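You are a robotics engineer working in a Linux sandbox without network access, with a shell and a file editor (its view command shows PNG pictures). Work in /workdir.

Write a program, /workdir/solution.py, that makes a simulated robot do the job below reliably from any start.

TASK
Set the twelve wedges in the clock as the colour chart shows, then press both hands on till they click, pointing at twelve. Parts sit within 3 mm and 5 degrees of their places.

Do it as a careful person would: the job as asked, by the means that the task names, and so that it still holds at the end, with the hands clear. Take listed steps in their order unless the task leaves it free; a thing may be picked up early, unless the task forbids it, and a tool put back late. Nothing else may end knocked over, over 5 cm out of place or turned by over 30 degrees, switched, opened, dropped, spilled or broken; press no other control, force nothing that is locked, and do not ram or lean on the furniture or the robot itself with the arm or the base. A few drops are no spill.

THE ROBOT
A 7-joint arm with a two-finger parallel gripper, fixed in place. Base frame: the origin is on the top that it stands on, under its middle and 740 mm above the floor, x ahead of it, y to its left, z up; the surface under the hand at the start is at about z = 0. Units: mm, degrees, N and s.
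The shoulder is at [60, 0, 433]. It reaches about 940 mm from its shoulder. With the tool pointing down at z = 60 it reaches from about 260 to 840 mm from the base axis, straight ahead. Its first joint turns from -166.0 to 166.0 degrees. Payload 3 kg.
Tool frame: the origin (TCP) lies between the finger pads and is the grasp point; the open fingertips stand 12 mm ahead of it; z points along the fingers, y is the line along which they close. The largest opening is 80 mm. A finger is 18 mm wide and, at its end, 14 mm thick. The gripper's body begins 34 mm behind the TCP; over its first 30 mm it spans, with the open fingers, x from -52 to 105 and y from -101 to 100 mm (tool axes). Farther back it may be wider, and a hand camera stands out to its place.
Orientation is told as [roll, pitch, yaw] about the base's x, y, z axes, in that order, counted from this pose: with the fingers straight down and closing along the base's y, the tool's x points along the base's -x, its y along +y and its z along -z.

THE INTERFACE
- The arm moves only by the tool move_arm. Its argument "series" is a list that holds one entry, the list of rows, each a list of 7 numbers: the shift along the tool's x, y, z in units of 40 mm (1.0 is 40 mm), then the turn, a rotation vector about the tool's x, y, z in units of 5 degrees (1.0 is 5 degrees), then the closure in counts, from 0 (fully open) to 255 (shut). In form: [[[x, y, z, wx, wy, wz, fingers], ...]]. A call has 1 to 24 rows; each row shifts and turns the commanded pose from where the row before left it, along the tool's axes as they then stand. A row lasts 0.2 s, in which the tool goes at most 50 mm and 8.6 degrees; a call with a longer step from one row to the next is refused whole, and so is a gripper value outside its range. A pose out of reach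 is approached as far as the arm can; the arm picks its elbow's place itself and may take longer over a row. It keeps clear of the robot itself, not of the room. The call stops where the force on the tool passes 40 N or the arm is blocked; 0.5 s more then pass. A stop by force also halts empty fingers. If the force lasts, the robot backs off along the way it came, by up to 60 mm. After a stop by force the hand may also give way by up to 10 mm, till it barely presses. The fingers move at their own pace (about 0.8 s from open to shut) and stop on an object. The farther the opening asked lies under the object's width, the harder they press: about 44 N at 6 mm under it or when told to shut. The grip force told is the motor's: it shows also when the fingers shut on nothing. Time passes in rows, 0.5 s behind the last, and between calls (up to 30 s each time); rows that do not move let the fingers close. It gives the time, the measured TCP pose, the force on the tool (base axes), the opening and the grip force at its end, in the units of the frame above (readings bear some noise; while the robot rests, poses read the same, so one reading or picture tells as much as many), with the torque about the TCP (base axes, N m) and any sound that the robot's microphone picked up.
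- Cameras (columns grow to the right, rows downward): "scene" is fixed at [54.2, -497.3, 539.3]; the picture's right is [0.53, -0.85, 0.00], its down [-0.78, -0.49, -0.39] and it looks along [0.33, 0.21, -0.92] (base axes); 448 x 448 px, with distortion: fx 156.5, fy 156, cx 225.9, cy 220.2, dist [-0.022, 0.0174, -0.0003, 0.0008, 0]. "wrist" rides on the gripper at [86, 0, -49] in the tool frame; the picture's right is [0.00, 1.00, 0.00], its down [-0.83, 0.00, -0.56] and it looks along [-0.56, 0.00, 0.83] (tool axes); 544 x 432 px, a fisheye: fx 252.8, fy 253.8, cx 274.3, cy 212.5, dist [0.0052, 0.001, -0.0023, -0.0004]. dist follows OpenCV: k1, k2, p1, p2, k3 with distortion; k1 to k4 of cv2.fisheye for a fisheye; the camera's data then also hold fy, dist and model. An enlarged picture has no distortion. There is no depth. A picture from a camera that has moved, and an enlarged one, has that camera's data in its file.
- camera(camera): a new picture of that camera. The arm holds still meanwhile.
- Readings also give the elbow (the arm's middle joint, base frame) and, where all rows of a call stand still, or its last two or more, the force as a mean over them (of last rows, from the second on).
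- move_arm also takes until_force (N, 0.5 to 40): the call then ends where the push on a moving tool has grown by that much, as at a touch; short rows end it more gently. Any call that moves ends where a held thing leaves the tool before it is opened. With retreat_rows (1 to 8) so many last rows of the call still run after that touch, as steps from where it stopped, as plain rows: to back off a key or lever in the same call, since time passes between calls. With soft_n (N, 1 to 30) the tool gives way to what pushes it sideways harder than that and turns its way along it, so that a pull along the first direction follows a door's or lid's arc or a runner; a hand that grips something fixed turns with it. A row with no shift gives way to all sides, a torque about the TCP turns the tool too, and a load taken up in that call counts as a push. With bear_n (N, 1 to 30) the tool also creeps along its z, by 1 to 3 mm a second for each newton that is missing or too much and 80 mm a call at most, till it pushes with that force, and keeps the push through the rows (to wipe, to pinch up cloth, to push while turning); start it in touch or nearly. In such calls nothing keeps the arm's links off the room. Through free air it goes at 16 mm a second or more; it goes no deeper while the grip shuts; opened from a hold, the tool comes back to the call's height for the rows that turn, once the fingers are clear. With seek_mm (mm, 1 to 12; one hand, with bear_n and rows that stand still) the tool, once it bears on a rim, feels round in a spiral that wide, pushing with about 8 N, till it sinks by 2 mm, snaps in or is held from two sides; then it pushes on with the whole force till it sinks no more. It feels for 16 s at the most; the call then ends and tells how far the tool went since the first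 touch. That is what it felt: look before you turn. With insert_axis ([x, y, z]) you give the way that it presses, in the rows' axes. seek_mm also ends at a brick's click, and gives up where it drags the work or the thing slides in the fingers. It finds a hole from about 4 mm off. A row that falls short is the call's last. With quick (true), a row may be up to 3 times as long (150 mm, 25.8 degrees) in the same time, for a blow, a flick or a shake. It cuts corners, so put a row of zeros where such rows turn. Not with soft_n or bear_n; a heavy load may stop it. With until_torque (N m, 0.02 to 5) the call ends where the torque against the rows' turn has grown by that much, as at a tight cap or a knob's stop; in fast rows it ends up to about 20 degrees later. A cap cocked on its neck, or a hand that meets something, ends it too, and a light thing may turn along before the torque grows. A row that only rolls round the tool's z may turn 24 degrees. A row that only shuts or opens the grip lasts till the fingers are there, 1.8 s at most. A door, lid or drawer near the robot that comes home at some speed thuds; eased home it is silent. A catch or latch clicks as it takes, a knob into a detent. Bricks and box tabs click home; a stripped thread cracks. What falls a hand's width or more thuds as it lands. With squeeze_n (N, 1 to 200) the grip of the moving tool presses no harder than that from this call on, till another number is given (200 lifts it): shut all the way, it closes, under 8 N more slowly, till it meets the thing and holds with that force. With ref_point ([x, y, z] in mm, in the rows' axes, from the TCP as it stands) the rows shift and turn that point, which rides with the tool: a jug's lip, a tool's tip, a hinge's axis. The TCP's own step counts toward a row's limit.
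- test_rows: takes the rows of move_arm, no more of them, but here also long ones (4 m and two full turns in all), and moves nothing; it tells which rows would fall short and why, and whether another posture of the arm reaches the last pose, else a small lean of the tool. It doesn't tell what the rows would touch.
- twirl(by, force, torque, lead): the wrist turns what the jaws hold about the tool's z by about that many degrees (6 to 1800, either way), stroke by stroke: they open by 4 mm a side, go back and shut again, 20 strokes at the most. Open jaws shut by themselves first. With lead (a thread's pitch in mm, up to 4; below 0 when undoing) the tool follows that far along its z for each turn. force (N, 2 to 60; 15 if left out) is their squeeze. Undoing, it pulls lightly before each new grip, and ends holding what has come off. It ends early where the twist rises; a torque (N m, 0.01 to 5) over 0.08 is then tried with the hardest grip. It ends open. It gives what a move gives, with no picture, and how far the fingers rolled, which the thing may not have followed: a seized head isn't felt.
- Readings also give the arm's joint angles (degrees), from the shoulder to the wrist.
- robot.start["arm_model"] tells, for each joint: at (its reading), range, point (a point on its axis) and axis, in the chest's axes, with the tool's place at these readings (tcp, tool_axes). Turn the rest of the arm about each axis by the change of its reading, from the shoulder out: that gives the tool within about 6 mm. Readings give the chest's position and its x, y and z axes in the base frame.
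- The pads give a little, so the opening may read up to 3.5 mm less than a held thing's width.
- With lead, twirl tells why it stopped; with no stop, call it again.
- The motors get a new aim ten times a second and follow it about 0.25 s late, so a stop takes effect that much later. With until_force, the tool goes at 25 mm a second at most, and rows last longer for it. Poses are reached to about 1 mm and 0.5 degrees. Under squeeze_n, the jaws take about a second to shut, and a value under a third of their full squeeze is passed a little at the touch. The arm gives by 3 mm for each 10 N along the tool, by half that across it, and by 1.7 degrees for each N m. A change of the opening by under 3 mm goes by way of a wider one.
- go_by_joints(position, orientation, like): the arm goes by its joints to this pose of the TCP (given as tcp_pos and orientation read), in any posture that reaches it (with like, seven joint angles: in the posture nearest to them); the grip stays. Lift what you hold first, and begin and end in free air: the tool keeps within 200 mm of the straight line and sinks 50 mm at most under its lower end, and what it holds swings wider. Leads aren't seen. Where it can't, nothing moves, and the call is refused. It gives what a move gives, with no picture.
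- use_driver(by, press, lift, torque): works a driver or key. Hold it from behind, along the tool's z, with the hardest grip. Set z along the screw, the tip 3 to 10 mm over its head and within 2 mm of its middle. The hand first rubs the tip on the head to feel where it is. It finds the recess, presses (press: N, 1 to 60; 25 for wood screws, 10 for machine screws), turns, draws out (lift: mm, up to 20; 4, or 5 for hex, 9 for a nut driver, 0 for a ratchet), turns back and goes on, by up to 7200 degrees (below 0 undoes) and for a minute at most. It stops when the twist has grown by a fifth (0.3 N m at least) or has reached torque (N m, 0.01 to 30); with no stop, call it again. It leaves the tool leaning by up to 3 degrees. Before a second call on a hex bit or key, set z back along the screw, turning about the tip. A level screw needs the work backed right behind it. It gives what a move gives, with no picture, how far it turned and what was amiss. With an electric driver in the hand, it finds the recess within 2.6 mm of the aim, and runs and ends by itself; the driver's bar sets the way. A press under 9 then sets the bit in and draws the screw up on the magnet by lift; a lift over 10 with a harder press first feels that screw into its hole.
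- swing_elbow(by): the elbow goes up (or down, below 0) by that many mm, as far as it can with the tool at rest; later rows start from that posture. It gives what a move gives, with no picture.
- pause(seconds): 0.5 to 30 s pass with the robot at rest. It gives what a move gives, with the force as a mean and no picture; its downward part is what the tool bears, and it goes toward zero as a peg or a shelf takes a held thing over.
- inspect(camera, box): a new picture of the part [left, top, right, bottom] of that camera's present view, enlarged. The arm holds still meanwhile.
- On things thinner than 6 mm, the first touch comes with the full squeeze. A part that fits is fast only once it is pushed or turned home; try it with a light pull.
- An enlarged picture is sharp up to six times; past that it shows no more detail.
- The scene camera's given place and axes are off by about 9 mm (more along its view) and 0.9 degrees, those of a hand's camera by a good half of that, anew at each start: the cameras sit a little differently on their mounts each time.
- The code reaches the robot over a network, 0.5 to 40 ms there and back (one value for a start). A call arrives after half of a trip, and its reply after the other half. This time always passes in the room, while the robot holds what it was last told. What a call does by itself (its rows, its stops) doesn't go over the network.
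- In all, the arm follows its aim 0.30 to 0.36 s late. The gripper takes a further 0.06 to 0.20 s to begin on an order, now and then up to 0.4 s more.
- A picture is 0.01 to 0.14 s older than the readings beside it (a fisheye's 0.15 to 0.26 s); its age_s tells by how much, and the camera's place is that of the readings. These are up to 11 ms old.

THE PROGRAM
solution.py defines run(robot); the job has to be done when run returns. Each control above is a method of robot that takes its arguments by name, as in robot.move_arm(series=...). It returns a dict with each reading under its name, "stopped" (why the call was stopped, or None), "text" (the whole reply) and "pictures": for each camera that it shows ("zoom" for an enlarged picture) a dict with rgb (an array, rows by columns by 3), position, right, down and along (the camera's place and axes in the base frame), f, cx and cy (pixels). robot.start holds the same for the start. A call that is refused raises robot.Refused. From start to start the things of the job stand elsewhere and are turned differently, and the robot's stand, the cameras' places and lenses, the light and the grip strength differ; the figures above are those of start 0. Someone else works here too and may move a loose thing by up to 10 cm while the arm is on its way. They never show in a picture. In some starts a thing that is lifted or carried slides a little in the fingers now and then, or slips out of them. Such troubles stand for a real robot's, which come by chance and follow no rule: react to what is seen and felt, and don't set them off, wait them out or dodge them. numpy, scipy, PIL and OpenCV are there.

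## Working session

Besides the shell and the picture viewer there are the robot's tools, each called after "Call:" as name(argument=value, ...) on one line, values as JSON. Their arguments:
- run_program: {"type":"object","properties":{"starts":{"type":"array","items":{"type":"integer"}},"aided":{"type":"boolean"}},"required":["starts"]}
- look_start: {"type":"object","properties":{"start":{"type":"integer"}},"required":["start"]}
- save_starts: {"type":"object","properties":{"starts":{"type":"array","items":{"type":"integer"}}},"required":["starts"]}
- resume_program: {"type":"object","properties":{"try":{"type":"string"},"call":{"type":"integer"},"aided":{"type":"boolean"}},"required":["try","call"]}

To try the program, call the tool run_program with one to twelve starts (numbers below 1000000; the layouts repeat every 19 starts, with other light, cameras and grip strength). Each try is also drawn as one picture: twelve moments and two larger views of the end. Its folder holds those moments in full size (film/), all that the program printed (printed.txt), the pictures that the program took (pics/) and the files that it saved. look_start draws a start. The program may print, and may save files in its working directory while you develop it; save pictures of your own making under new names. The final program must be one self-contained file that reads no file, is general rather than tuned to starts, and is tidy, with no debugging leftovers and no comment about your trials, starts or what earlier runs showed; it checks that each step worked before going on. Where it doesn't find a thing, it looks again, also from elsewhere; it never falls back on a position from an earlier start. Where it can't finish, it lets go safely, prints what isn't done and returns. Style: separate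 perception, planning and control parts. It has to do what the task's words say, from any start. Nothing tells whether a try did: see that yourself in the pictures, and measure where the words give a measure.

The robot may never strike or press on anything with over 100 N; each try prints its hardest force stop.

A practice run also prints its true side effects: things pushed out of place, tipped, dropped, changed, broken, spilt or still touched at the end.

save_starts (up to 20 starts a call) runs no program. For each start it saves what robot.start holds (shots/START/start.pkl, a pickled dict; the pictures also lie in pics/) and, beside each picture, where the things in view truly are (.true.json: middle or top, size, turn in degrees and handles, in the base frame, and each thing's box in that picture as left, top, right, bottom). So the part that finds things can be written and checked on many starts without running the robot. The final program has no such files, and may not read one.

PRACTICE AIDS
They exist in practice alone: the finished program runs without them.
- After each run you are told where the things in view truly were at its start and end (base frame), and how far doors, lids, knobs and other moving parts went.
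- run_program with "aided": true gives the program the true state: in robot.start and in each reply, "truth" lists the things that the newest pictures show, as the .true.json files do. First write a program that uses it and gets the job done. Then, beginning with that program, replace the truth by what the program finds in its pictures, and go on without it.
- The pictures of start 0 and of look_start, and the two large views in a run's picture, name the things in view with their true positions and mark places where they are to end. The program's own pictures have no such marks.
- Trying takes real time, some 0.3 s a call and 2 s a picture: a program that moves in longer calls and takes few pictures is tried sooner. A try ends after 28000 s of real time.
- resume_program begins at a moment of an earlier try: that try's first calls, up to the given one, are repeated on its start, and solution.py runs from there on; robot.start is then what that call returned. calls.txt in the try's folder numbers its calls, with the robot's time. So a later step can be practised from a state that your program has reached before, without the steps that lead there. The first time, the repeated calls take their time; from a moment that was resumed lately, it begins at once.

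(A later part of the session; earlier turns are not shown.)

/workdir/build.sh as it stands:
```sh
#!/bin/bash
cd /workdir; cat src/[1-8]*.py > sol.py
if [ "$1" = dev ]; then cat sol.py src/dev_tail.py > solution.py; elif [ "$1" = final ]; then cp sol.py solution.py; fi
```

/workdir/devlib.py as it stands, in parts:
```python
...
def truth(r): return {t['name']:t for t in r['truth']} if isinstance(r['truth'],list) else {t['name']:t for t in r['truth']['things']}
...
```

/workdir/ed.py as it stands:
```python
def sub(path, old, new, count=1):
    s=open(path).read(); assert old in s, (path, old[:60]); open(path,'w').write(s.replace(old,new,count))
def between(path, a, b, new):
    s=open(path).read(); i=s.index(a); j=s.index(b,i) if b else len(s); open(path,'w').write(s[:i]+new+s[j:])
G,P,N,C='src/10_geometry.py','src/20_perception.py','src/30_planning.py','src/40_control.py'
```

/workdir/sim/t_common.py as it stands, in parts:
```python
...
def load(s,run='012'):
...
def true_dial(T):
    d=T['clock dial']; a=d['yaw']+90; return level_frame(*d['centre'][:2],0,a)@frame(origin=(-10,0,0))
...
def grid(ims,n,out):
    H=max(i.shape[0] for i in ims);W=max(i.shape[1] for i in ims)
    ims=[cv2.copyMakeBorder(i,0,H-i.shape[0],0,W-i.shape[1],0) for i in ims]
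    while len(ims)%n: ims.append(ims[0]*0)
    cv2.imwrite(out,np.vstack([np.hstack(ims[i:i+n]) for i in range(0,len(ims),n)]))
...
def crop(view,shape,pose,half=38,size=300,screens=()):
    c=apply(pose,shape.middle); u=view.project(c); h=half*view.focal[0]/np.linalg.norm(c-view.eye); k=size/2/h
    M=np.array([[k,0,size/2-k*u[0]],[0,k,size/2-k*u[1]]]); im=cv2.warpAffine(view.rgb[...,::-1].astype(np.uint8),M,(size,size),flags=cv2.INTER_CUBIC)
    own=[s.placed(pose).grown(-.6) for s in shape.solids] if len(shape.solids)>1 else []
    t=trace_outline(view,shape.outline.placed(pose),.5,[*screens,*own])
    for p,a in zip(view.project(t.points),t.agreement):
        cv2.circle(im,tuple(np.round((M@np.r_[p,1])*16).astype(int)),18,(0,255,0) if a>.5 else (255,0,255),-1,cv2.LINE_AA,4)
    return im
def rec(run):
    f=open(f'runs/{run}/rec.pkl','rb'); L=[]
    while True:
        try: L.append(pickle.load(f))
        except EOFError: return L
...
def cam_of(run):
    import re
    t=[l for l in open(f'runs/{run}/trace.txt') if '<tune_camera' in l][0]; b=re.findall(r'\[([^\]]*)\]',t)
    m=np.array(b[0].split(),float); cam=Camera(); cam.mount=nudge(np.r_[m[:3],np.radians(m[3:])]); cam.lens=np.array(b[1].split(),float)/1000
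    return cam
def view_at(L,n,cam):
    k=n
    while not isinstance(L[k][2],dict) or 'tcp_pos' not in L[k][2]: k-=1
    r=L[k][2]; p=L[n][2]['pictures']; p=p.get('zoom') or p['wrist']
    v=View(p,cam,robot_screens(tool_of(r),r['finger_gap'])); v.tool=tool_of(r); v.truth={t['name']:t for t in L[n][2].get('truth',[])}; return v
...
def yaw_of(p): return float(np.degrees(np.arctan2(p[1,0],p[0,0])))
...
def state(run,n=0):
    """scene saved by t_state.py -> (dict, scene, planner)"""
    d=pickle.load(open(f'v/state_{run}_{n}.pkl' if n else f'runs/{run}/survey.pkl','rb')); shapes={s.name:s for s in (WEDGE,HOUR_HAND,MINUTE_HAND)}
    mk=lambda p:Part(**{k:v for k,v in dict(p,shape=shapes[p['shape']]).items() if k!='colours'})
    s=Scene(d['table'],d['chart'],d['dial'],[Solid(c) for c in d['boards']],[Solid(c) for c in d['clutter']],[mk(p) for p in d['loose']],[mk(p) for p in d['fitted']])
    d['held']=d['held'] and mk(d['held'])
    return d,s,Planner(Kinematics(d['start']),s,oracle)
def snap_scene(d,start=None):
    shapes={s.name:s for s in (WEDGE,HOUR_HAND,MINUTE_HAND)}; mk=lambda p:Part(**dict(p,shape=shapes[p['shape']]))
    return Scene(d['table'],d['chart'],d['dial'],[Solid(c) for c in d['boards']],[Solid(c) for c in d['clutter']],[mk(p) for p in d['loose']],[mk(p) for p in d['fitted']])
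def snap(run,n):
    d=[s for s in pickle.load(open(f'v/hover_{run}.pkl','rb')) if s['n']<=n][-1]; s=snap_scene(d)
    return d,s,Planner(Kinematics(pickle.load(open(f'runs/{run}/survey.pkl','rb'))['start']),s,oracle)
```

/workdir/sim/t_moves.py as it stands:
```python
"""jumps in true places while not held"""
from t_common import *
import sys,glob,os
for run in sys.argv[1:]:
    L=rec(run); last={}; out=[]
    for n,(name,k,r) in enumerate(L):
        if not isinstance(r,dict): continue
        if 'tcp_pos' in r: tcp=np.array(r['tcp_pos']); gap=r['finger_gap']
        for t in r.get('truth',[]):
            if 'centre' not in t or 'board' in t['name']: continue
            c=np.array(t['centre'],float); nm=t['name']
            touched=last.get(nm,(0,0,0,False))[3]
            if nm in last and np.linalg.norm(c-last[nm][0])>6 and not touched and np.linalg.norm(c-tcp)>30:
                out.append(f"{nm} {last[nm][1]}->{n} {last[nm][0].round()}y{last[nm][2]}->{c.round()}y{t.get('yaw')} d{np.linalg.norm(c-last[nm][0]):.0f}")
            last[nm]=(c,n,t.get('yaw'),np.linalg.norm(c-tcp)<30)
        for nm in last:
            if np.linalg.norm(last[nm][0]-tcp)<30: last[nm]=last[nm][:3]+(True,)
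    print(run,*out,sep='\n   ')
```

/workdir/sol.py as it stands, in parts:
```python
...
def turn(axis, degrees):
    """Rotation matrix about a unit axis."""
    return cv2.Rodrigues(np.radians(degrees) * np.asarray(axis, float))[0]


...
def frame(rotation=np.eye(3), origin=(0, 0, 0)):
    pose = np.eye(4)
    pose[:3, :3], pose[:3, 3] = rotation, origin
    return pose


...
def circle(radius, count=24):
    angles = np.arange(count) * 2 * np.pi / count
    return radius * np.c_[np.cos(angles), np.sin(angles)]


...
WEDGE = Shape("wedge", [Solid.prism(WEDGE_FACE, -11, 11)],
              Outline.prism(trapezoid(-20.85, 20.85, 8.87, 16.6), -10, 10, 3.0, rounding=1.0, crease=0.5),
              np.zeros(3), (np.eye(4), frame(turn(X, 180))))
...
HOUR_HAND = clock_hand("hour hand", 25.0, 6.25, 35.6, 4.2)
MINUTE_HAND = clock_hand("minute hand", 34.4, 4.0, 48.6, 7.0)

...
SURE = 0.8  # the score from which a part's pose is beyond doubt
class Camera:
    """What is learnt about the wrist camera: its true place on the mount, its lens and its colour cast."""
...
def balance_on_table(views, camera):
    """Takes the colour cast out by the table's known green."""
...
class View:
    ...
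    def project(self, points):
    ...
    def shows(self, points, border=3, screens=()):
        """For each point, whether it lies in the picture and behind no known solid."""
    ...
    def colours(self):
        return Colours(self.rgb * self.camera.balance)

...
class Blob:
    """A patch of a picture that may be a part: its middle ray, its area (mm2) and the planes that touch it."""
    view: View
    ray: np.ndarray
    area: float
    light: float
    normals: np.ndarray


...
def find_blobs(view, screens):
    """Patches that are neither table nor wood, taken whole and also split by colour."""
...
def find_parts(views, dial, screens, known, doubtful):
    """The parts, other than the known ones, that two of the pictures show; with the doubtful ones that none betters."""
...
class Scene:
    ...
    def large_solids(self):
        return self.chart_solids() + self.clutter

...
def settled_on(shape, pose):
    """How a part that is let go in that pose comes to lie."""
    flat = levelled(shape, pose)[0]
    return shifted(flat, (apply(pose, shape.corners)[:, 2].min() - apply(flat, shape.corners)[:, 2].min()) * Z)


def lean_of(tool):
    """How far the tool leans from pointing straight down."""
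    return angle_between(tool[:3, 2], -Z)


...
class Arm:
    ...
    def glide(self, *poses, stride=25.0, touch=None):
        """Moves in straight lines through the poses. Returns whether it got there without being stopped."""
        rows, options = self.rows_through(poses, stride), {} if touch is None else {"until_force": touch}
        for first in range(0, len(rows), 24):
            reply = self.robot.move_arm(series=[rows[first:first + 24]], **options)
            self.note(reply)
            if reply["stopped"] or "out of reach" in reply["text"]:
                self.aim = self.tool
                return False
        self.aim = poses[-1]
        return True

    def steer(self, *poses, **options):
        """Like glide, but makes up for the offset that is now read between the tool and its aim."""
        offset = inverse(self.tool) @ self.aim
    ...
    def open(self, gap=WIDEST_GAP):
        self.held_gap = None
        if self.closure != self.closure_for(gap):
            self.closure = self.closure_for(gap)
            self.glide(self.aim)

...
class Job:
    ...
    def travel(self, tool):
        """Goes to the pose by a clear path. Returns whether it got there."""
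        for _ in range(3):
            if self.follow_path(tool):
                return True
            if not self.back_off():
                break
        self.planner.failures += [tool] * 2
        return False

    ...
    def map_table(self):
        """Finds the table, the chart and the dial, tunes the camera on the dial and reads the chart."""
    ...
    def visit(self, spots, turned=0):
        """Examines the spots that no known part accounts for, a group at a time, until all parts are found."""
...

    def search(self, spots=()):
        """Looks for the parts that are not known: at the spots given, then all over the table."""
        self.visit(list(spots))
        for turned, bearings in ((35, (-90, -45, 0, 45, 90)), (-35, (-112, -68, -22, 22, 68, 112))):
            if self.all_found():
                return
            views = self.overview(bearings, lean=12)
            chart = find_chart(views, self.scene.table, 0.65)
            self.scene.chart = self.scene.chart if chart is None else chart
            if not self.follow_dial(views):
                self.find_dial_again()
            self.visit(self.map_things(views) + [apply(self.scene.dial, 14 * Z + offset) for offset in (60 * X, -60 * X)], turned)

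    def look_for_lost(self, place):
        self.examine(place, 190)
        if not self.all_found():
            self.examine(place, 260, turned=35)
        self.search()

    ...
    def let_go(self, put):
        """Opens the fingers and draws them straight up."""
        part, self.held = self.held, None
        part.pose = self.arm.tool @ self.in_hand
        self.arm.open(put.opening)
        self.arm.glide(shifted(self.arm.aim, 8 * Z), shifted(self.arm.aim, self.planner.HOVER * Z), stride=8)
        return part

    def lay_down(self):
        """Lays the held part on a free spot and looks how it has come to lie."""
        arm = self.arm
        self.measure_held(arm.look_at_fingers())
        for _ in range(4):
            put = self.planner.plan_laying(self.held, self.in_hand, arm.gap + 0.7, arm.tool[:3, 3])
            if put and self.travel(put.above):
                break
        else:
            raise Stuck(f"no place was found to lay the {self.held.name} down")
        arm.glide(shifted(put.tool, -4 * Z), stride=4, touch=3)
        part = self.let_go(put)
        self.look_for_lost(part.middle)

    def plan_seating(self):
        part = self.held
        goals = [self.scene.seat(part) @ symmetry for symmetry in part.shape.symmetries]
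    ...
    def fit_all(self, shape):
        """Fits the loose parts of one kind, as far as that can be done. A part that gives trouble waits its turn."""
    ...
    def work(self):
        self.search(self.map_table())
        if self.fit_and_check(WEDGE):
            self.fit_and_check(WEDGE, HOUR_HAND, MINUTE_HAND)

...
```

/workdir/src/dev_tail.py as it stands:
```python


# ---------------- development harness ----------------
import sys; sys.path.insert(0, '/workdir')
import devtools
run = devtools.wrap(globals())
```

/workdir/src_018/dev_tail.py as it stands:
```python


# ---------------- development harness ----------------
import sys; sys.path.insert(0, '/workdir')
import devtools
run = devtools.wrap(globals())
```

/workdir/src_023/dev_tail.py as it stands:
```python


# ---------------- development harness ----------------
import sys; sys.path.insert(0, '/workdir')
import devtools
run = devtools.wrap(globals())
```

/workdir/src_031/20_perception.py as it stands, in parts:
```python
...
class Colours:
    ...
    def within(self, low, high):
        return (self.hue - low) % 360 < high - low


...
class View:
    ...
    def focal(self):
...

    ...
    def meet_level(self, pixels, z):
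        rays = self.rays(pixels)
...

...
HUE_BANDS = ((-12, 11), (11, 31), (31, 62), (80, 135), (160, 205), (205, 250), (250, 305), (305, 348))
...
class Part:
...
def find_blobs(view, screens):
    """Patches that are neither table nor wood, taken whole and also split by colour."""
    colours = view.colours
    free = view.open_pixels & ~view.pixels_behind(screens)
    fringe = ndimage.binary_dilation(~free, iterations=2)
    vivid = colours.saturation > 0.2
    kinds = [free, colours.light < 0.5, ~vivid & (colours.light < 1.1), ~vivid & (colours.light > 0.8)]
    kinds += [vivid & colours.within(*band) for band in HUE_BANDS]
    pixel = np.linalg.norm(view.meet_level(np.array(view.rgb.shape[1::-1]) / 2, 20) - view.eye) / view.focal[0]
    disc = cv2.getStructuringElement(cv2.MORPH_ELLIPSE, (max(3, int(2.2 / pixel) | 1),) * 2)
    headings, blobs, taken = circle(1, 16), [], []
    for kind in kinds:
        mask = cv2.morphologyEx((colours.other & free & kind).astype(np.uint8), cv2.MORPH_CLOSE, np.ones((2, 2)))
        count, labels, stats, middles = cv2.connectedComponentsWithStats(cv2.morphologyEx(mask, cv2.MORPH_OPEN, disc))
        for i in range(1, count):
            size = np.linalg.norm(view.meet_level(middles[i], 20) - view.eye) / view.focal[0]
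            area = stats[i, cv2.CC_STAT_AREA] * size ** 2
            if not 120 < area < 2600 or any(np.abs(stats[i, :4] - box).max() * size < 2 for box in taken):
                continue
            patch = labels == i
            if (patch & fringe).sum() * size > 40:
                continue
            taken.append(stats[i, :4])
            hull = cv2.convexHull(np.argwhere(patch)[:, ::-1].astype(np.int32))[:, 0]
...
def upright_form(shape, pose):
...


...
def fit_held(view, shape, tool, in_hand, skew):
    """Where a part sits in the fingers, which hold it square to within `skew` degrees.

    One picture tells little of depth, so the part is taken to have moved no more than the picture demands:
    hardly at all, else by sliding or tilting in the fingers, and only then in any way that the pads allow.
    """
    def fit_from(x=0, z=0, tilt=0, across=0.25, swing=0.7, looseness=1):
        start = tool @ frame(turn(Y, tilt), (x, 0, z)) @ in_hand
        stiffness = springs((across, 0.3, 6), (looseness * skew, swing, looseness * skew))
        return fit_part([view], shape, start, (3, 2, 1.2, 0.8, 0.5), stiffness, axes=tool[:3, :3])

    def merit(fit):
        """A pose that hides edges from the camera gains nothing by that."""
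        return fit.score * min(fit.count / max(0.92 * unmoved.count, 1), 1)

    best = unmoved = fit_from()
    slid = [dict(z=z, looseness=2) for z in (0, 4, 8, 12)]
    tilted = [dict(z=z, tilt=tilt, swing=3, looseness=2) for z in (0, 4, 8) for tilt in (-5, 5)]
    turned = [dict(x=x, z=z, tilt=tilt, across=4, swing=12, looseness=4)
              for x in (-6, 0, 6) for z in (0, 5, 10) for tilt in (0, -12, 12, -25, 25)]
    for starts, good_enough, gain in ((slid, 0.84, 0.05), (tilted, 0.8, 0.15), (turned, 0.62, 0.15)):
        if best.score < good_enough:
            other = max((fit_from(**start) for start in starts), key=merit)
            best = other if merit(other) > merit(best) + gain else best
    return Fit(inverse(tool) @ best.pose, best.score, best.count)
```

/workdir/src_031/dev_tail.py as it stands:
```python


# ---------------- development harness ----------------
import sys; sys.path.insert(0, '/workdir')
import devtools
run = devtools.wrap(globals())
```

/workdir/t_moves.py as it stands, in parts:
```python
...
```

View /workdir/v/a.png

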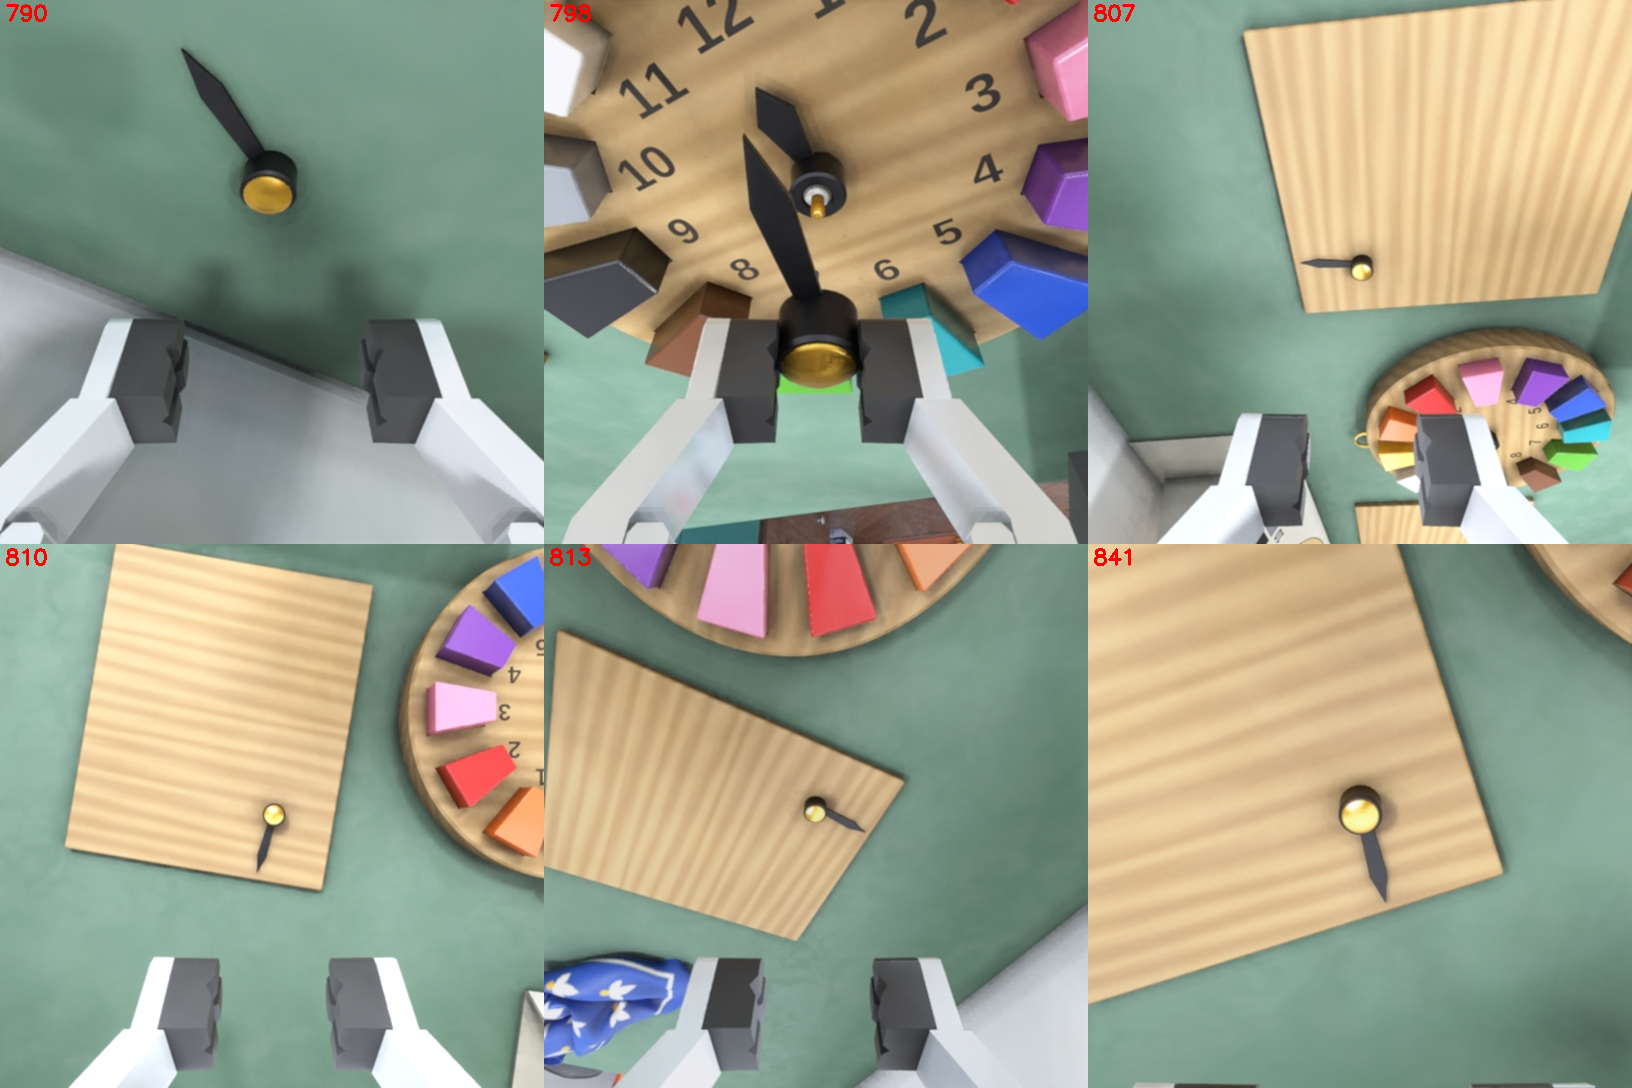

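```bash
cd /workdir && python t_replay.py 031_start61 2>&1 | tail -2; cat > t_y.py <<'EOF'
from t_common import *
run='031_start61'; L=rec(run); S=pickle.load(open(f'v/hover_{run}.pkl','rb'))
d=[s for s in S if s['n']==798][0]; cam=Camera(); cam.mount,cam.lens,cam.balance=d['cam']
v=view_at(L,798,cam); pose=d['tool']@d['in_hand']; print(v.truth['minute hand'],yaw_of(pose)-90,lean_of(d['tool']))
ims=[crop(v,MINUTE_HAND,pose,half=60,size=544)]
v0=view_at(L,790,cam); print(v0.truth['minute hand'])
s=snap_scene(d)
for n in (807,810,813,841):
    v=view_at(L,n,cam); B=find_blobs(v,s.large_solids()); t=np.array(v.truth['minute hand']['centre'])
    print(n,[(round(b.area),round(b.light,2)) for b in B if np.linalg.norm(np.cross(t-v.eye,b.ray))<40])
    m=np.repeat(v.colours.other[...,None],3,2).astype(np.uint8)*255; u=v.project(t).astype(int)
    ims.append(cv2.resize(m[u[1]-68:u[1]+68,u[0]-68:u[0]+68],(544,544),interpolation=0))
grid(ims,3,'v/a.png')
EOF
python t_y.py
```

```text
The hour hand slipped out of the fingers.
031_start61 92
{'name': 'minute hand', 'centre': [301.0, 273.0, 88.0], 'size': [18.0, 58.0, 14.0], 'yaw': -94.0, 'tilt': 2, 'foot_top_z': [80.0, 96.0]} -79.39979935312334 0.22360673629590577
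{'name': 'minute hand', 'centre': [589.0, 7.0, 7.0], 'size': [18.0, 58.0, 14.0], 'yaw': 151.0, 'tilt': 0, 'foot_top_z': [0.0, 15.0]}
807 [(237, 0.59), (137, 1.64), (133, 0.59)]
810 [(351, 0.94), (120, 0.48), (168, 1.57)]
813 [(129, 1.71), (160, 0.61)]
841 [(147, 1.73), (166, 0.61)]
```

View /workdir/v/a.png

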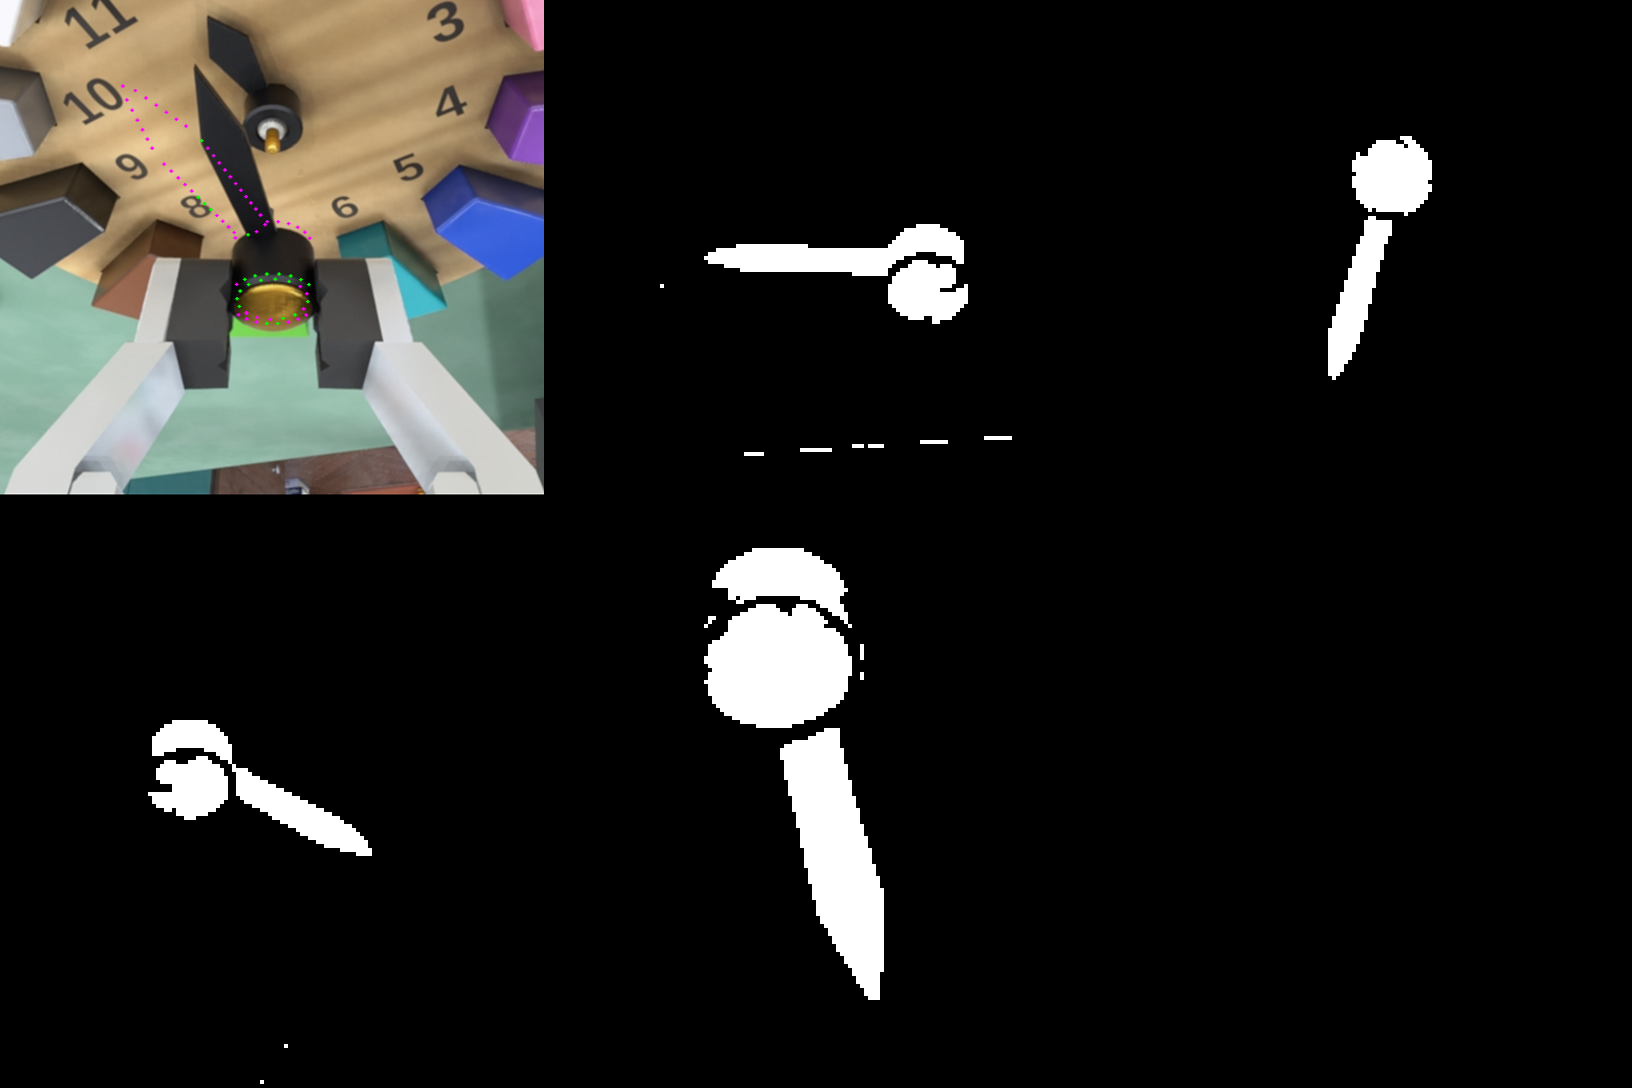

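```bash
cd /workdir && cat > e15.py <<'EOF'
from ed import *
sub(P,'''    def fit_from(x=0, z=0, tilt=0, across=0.25, swing=0.7, looseness=1):
        start = tool @ frame(turn(Y, tilt), (x, 0, z)) @ in_hand
''','''    def fit_from(x=0, z=0, tilt=0, roll=0, across=0.25, swing=0.7, looseness=1):
        start = tool @ frame(turn(Y, tilt), (x, 0, z)) @ in_hand @ frame(turn(Z, roll))
''')
sub(P,'''    turned = [dict(x=x, z=z, tilt=tilt, across=4''','''    rolled = [dict(z=z, roll=roll, swing=2, looseness=5) for z in (0, 4) for roll in range(-30, 31, 5) if shape is not WEDGE]
    turned = [dict(x=x, z=z, tilt=tilt, across=4''')
sub(P,'(tilted, 0.8, 0.15)','(tilted + rolled, 0.8, 0.15)')
sub(P,'hardly at all, else by sliding or tilting in the fingers, and only then in any way that the pads allow.','hardly at all, else by sliding, tilting or rolling in the fingers, and only then in any way that the pads allow.')
between(P,'    kinds = [free, colours.light','        for i in range(1, count):\n            size','''    kinds = [free, colours.light < 0.5, ~vivid & (colours.light < 1.1), ~vivid & (colours.light > 0.8)]
    kinds += [vivid & colours.within(*band) for band in HUE_BANDS]
    pixel = np.linalg.norm(view.meet_level(np.array(view.rgb.shape[1::-1]) / 2, 20) - view.eye) / view.focal[0]
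    disc, wide_disc = (cv2.getStructuringElement(cv2.MORPH_ELLIPSE, (max(3, int(mm / pixel) | 1),) * 2) for mm in (2.2, 4.5))
    headings, blobs, taken = circle(1, 16), [], []
    for kind, bridge in [(kind, np.ones((2, 2))) for kind in kinds] + [(free, wide_disc)]:
        mask = cv2.morphologyEx((colours.other & free & kind).astype(np.uint8), cv2.MORPH_CLOSE, bridge)
        count, labels, stats, middles = cv2.connectedComponentsWithStats(cv2.morphologyEx(mask, cv2.MORPH_OPEN, disc))
''')
sub(P,'"""Patches that are neither table nor wood, taken whole and also split by colour."""','"""Patches that are neither table nor wood: taken whole, split by colour, and joined across narrow gaps."""')
sub(C,'''        part = self.let_go(put)
        self.look_for_lost(part.middle)
''','''        part = self.let_go(put)
        part.pose = upright_form(part.shape, settled_on(part.shape, part.pose))
        self.scene.loose.append(part)
        self.look_for_lost(part.middle)
''')
sub(C,'''        for _ in range(3):
            for shape in shapes:
                self.fit_all(shape)''','''        for _ in range(4):
            self.search()
            for shape in shapes:
                self.fit_all(shape)''')
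sub(C,'''                return True
            self.search()
        return False
''','''                return True
        return False
''')
sub(C,'''        self.search(self.map_table())
''','''        self.visit(self.map_table())
''')
sub(C,'''    def search(self, spots=()):
        """Looks for the parts that are not known: at the spots given, then all over the table."""
        self.visit(list(spots))
''','''    def search(self):
        """Looks again at the doubtful parts, and all over the table for those that are not known."""
        self.visit([])
''')
EOF
python e15.py && ./build.sh && grep -n "light" src/20_perception.py | grep -n "blob" ; python t_moves.py $(ls runs | grep -E '^(01[4-9]|023|031)_' | while read r; do [ -f runs/$r/rec.pkl ] && echo $r; done) 2>&1 | tr -d '\n' | sed 's/\(0[0-9][0-9]_start\)/\n\1/g' | sed 's/  */ /g' | cut -c1-260
```

```text
15:560:            blobs.append(Blob(view, middle, area, float(np.median(colours.light[patch])), normals))
16:643:    if max(blob.area for blob in blobs) < 900 and min(blob.light for blob in blobs) < 0.7:

018_start0
018_start14 blue wedge 148->149 [399. -41. 19.]y84.0->[339. -50. 19.]y84.0 d61
018_start17 orange wedge 239->240 [ 254. -201. 19.]y-117.0->[ 325. -175. 19.]y-115.0 d76
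018_start2 green wedge 145->146 [ 130. -213. 11.]y38.0->[ 88. -183. 11.]y38.0 d52 green wedge 146->147 [ 88. -183. 11.]y38.0->[ 60. -163. 11.]y37.0 d34
018_start4
018_start9
023_start39 black wedge 325->326 [310. 5. 32.]y-82.0->[278. -1. 19.]y-82.0 d35
023_start40 white wedge 311->312 [ 108. -448. 11.]y-134.0->[ 57. -407. 11.]y-135.0 d65
023_start42
023_start43
023_start45 teal wedge 278->279 [576. 110. 19.]y-21.0->[620. 82. 19.]y-35.0 d52
023_start46
023_start47 yellow wedge 435->436 [ 132. -213. 19.]y72.0->[ 108. -259. 19.]y93.0 d52
023_start48
023_start49
023_start50 green wedge 176->177 [178. -36. 16.]y-83.0->[159. 27. 11.]y-110.0 d66 green wedge 177->178 [159. 27. 11.]y-110.0->[153. 49. 11.]y-110.0 d23
023_start52
023_start55 blue wedge 129->130 [ 328. -643. 19.]y-98.0->[ 256. -643. 19.]y-104.0 d72
031_start43 green wedge 194->195 [185. 8. 11.]y-178.0->[220. 19. 11.]y-178.0 d37 green wedge 195->196 [220. 19. 11.]y-178.0->[255. 29. 11.]y-178.0 d36
031_start50 yellow wedge 116->117 [ 172. -143. 16.]y-59.0->[ 116. -161. 11.]y-49.0 d59
031_start55
031_start57
031_start58 green wedge 152->153 [440. 160. 11.]y20.0->[482. 138. 11.]y20.0 d47 green wedge 153->154 [482. 138. 11.]y20.0->[506. 126. 11.]y21.0 d27
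031_start60
031_start61
031_start63 brown wedge 301->302 [279. 553. 19.]y-111.0->[234. 493. 19.]y-107.0 d75
031_start70
031_start72 grey wedge 278->279 [357. 538. 19.]y-21.0->[299. 487. 19.]y-20.0 d77
031_start73 purple wedge 303->304 [219. 528. 19.]y-102.0->[265. 499. 19.]y-102.0 d54
031_start75 red wedge 531->532 [ 499. -101. 11.]y79.0->[ 517. -170. 11.]y79.0 d71
```

```bash
cd /workdir && cat > e16.py <<'EOF'
from ed import *
sub(P,'float(np.median(colours.light[patch]))','float(np.percentile(colours.light[patch], 25))')
sub(P,'"""A patch of a picture that may be a part: its middle ray, its area (mm2) and the planes that touch it."""','"""A patch that may be a part: its middle ray, its area (mm2), its darker parts\' light and the planes that touch it."""')
EOF
python e16.py && ./build.sh && cat > t_det.py <<'EOF'
"""hand (or wedge) detection over all recorded examine triples: python t_det.py hand|wedge RUN.."""
from t_common import *
import sys,re,os
what=sys.argv[1]; fb=sol.find_blobs; tot=miss=0
for run in sys.argv[2:]:
    L=rec(run); cam=cam_of(run); d,s,P=state(run)
    ov=[view_at(L,n,cam) for n in range(1,40) if L[n][0]=='camera']; balance_on_table(ov,cam)
    T=[l for l in open(f'runs/{run}/trace.txt')]; out=[]
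    for i,l in enumerate(T):
        if '>examine' not in l: continue
        a=int(l.split()[0]); e=[int(m.split()[0]) for m in T[i:] if '<find_parts' in m]
        if not e: continue
        V=[view_at(L,n,cam) for n in range(a+1,e[0]+1) if L[n][0]=='inspect']
        if len(V)!=3: continue
        tr={}; [tr.update(v.truth) for v in V]
        dial=true_dial(tr) if 'clock dial' in tr else s.dial
        for nm,t in tr.items():
            if what not in nm or 'board' in nm or np.linalg.norm(np.array(t['centre'])[:2]-dial[:2,3])<125: continue
            c=np.array(t['centre'],float); box=c+np.array(list(itertools.product((-30,30),(-30,30),(0,))))
            if sum(v.shows(box,screens=s.large_solids()).all() for v in V)<2: continue
            sol.find_blobs=lambda v,sc:[b for b in fb(v,sc) if np.linalg.norm(np.cross(c-v.eye,b.ray))<32]
            F=[p for p in find_parts(V,dial,s.large_solids(),[],[]) if p.shape.name in nm and np.linalg.norm(p.middle-c)<(25 if what=='hand' else 5)]
            tot+=1
            if not F or abs((yaw_of(F[0].pose)-90-t['yaw']+180)%360-180)>4 and t['tilt']<60: miss+=1; out.append(f'MISS{a}{nm[:4]}'+('?' if F else ''))
            elif F[0].score<SURE: out.append(f'low{a}{nm[:4]}')
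    print(run,*out,flush=True)
print(miss,'of',tot)
EOF
pkill -f t_sim.py; pkill -f "sh -c"; sleep 1; pkill -f t_sim.py; R=$(ls runs | grep -E '^031_'); A=$(echo $R | cut -d' ' -f1-6); B=$(echo $R | cut -d' ' -f7-); (python t_det.py hand $A > v/det1.log 2>&1 &); time python t_det.py hand $B; sleep 20; cat v/det1.log
```

```text
031_start61
031_start63
031_start70
031_start72
031_start73 low79minu
031_start75
0 of 34
031_start43
031_start50
031_start55
031_start57
031_start58 MISS156minu
031_start60
1 of 13
real	1m42.161s
user	2m4.547s
sys	0m2.363s
```

```bash
cd /workdir && ls && wc -l src/* && cat build.sh && cat dev.json
```

```text
__pycache__
build.sh
dev.json
devlib.py
devtools.py
e1.py
e10.py
e11.py
e12.py
e13.py
e14.py
e15.py
e16.py
e2.py
e3.py
e4.py
e5.py
e6.py
e7.py
e8.py
e9.py
ed.py
fitdial.py
fitdial2.py
mont.py
montage.py
pics
runs
shots
sim
sol.py
solution.py
src
src_018
src_023
src_031
start0
t_b.py
t_c.py
t_cal.py
t_col.py
t_col2.py
t_col3.py
t_col4.py
t_col5.py
t_col6.py
t_col7.py
t_common.py
t_det.py
t_dial.py
t_hands.py
t_hb.py
t_held.py
t_map.py
t_moves.py
t_parts.py
t_pics.py
t_plan.py
t_plot.py
t_pockets.py
t_replay.py
t_scr.py
t_sim.py
t_state.py
t_survey.py
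t_why.py
t_why2.py
t_why3.py
t_x.py
t_y.py
tri.py
tv.py
v
x_drag.py
x_probe.py
x_turn.py
   289 src/10_geometry.py
   756 src/20_perception.py
   785 src/30_planning.py
   661 src/40_control.py
     6 src/dev_tail.py
  2497 total
#!/bin/bash
cd /workdir; cat src/[1-8]*.py > sol.py
if [ "$1" = dev ]; then cat sol.py src/dev_tail.py > solution.py; elif [ "$1" = final ]; then cp sol.py solution.py; fi
{}
```

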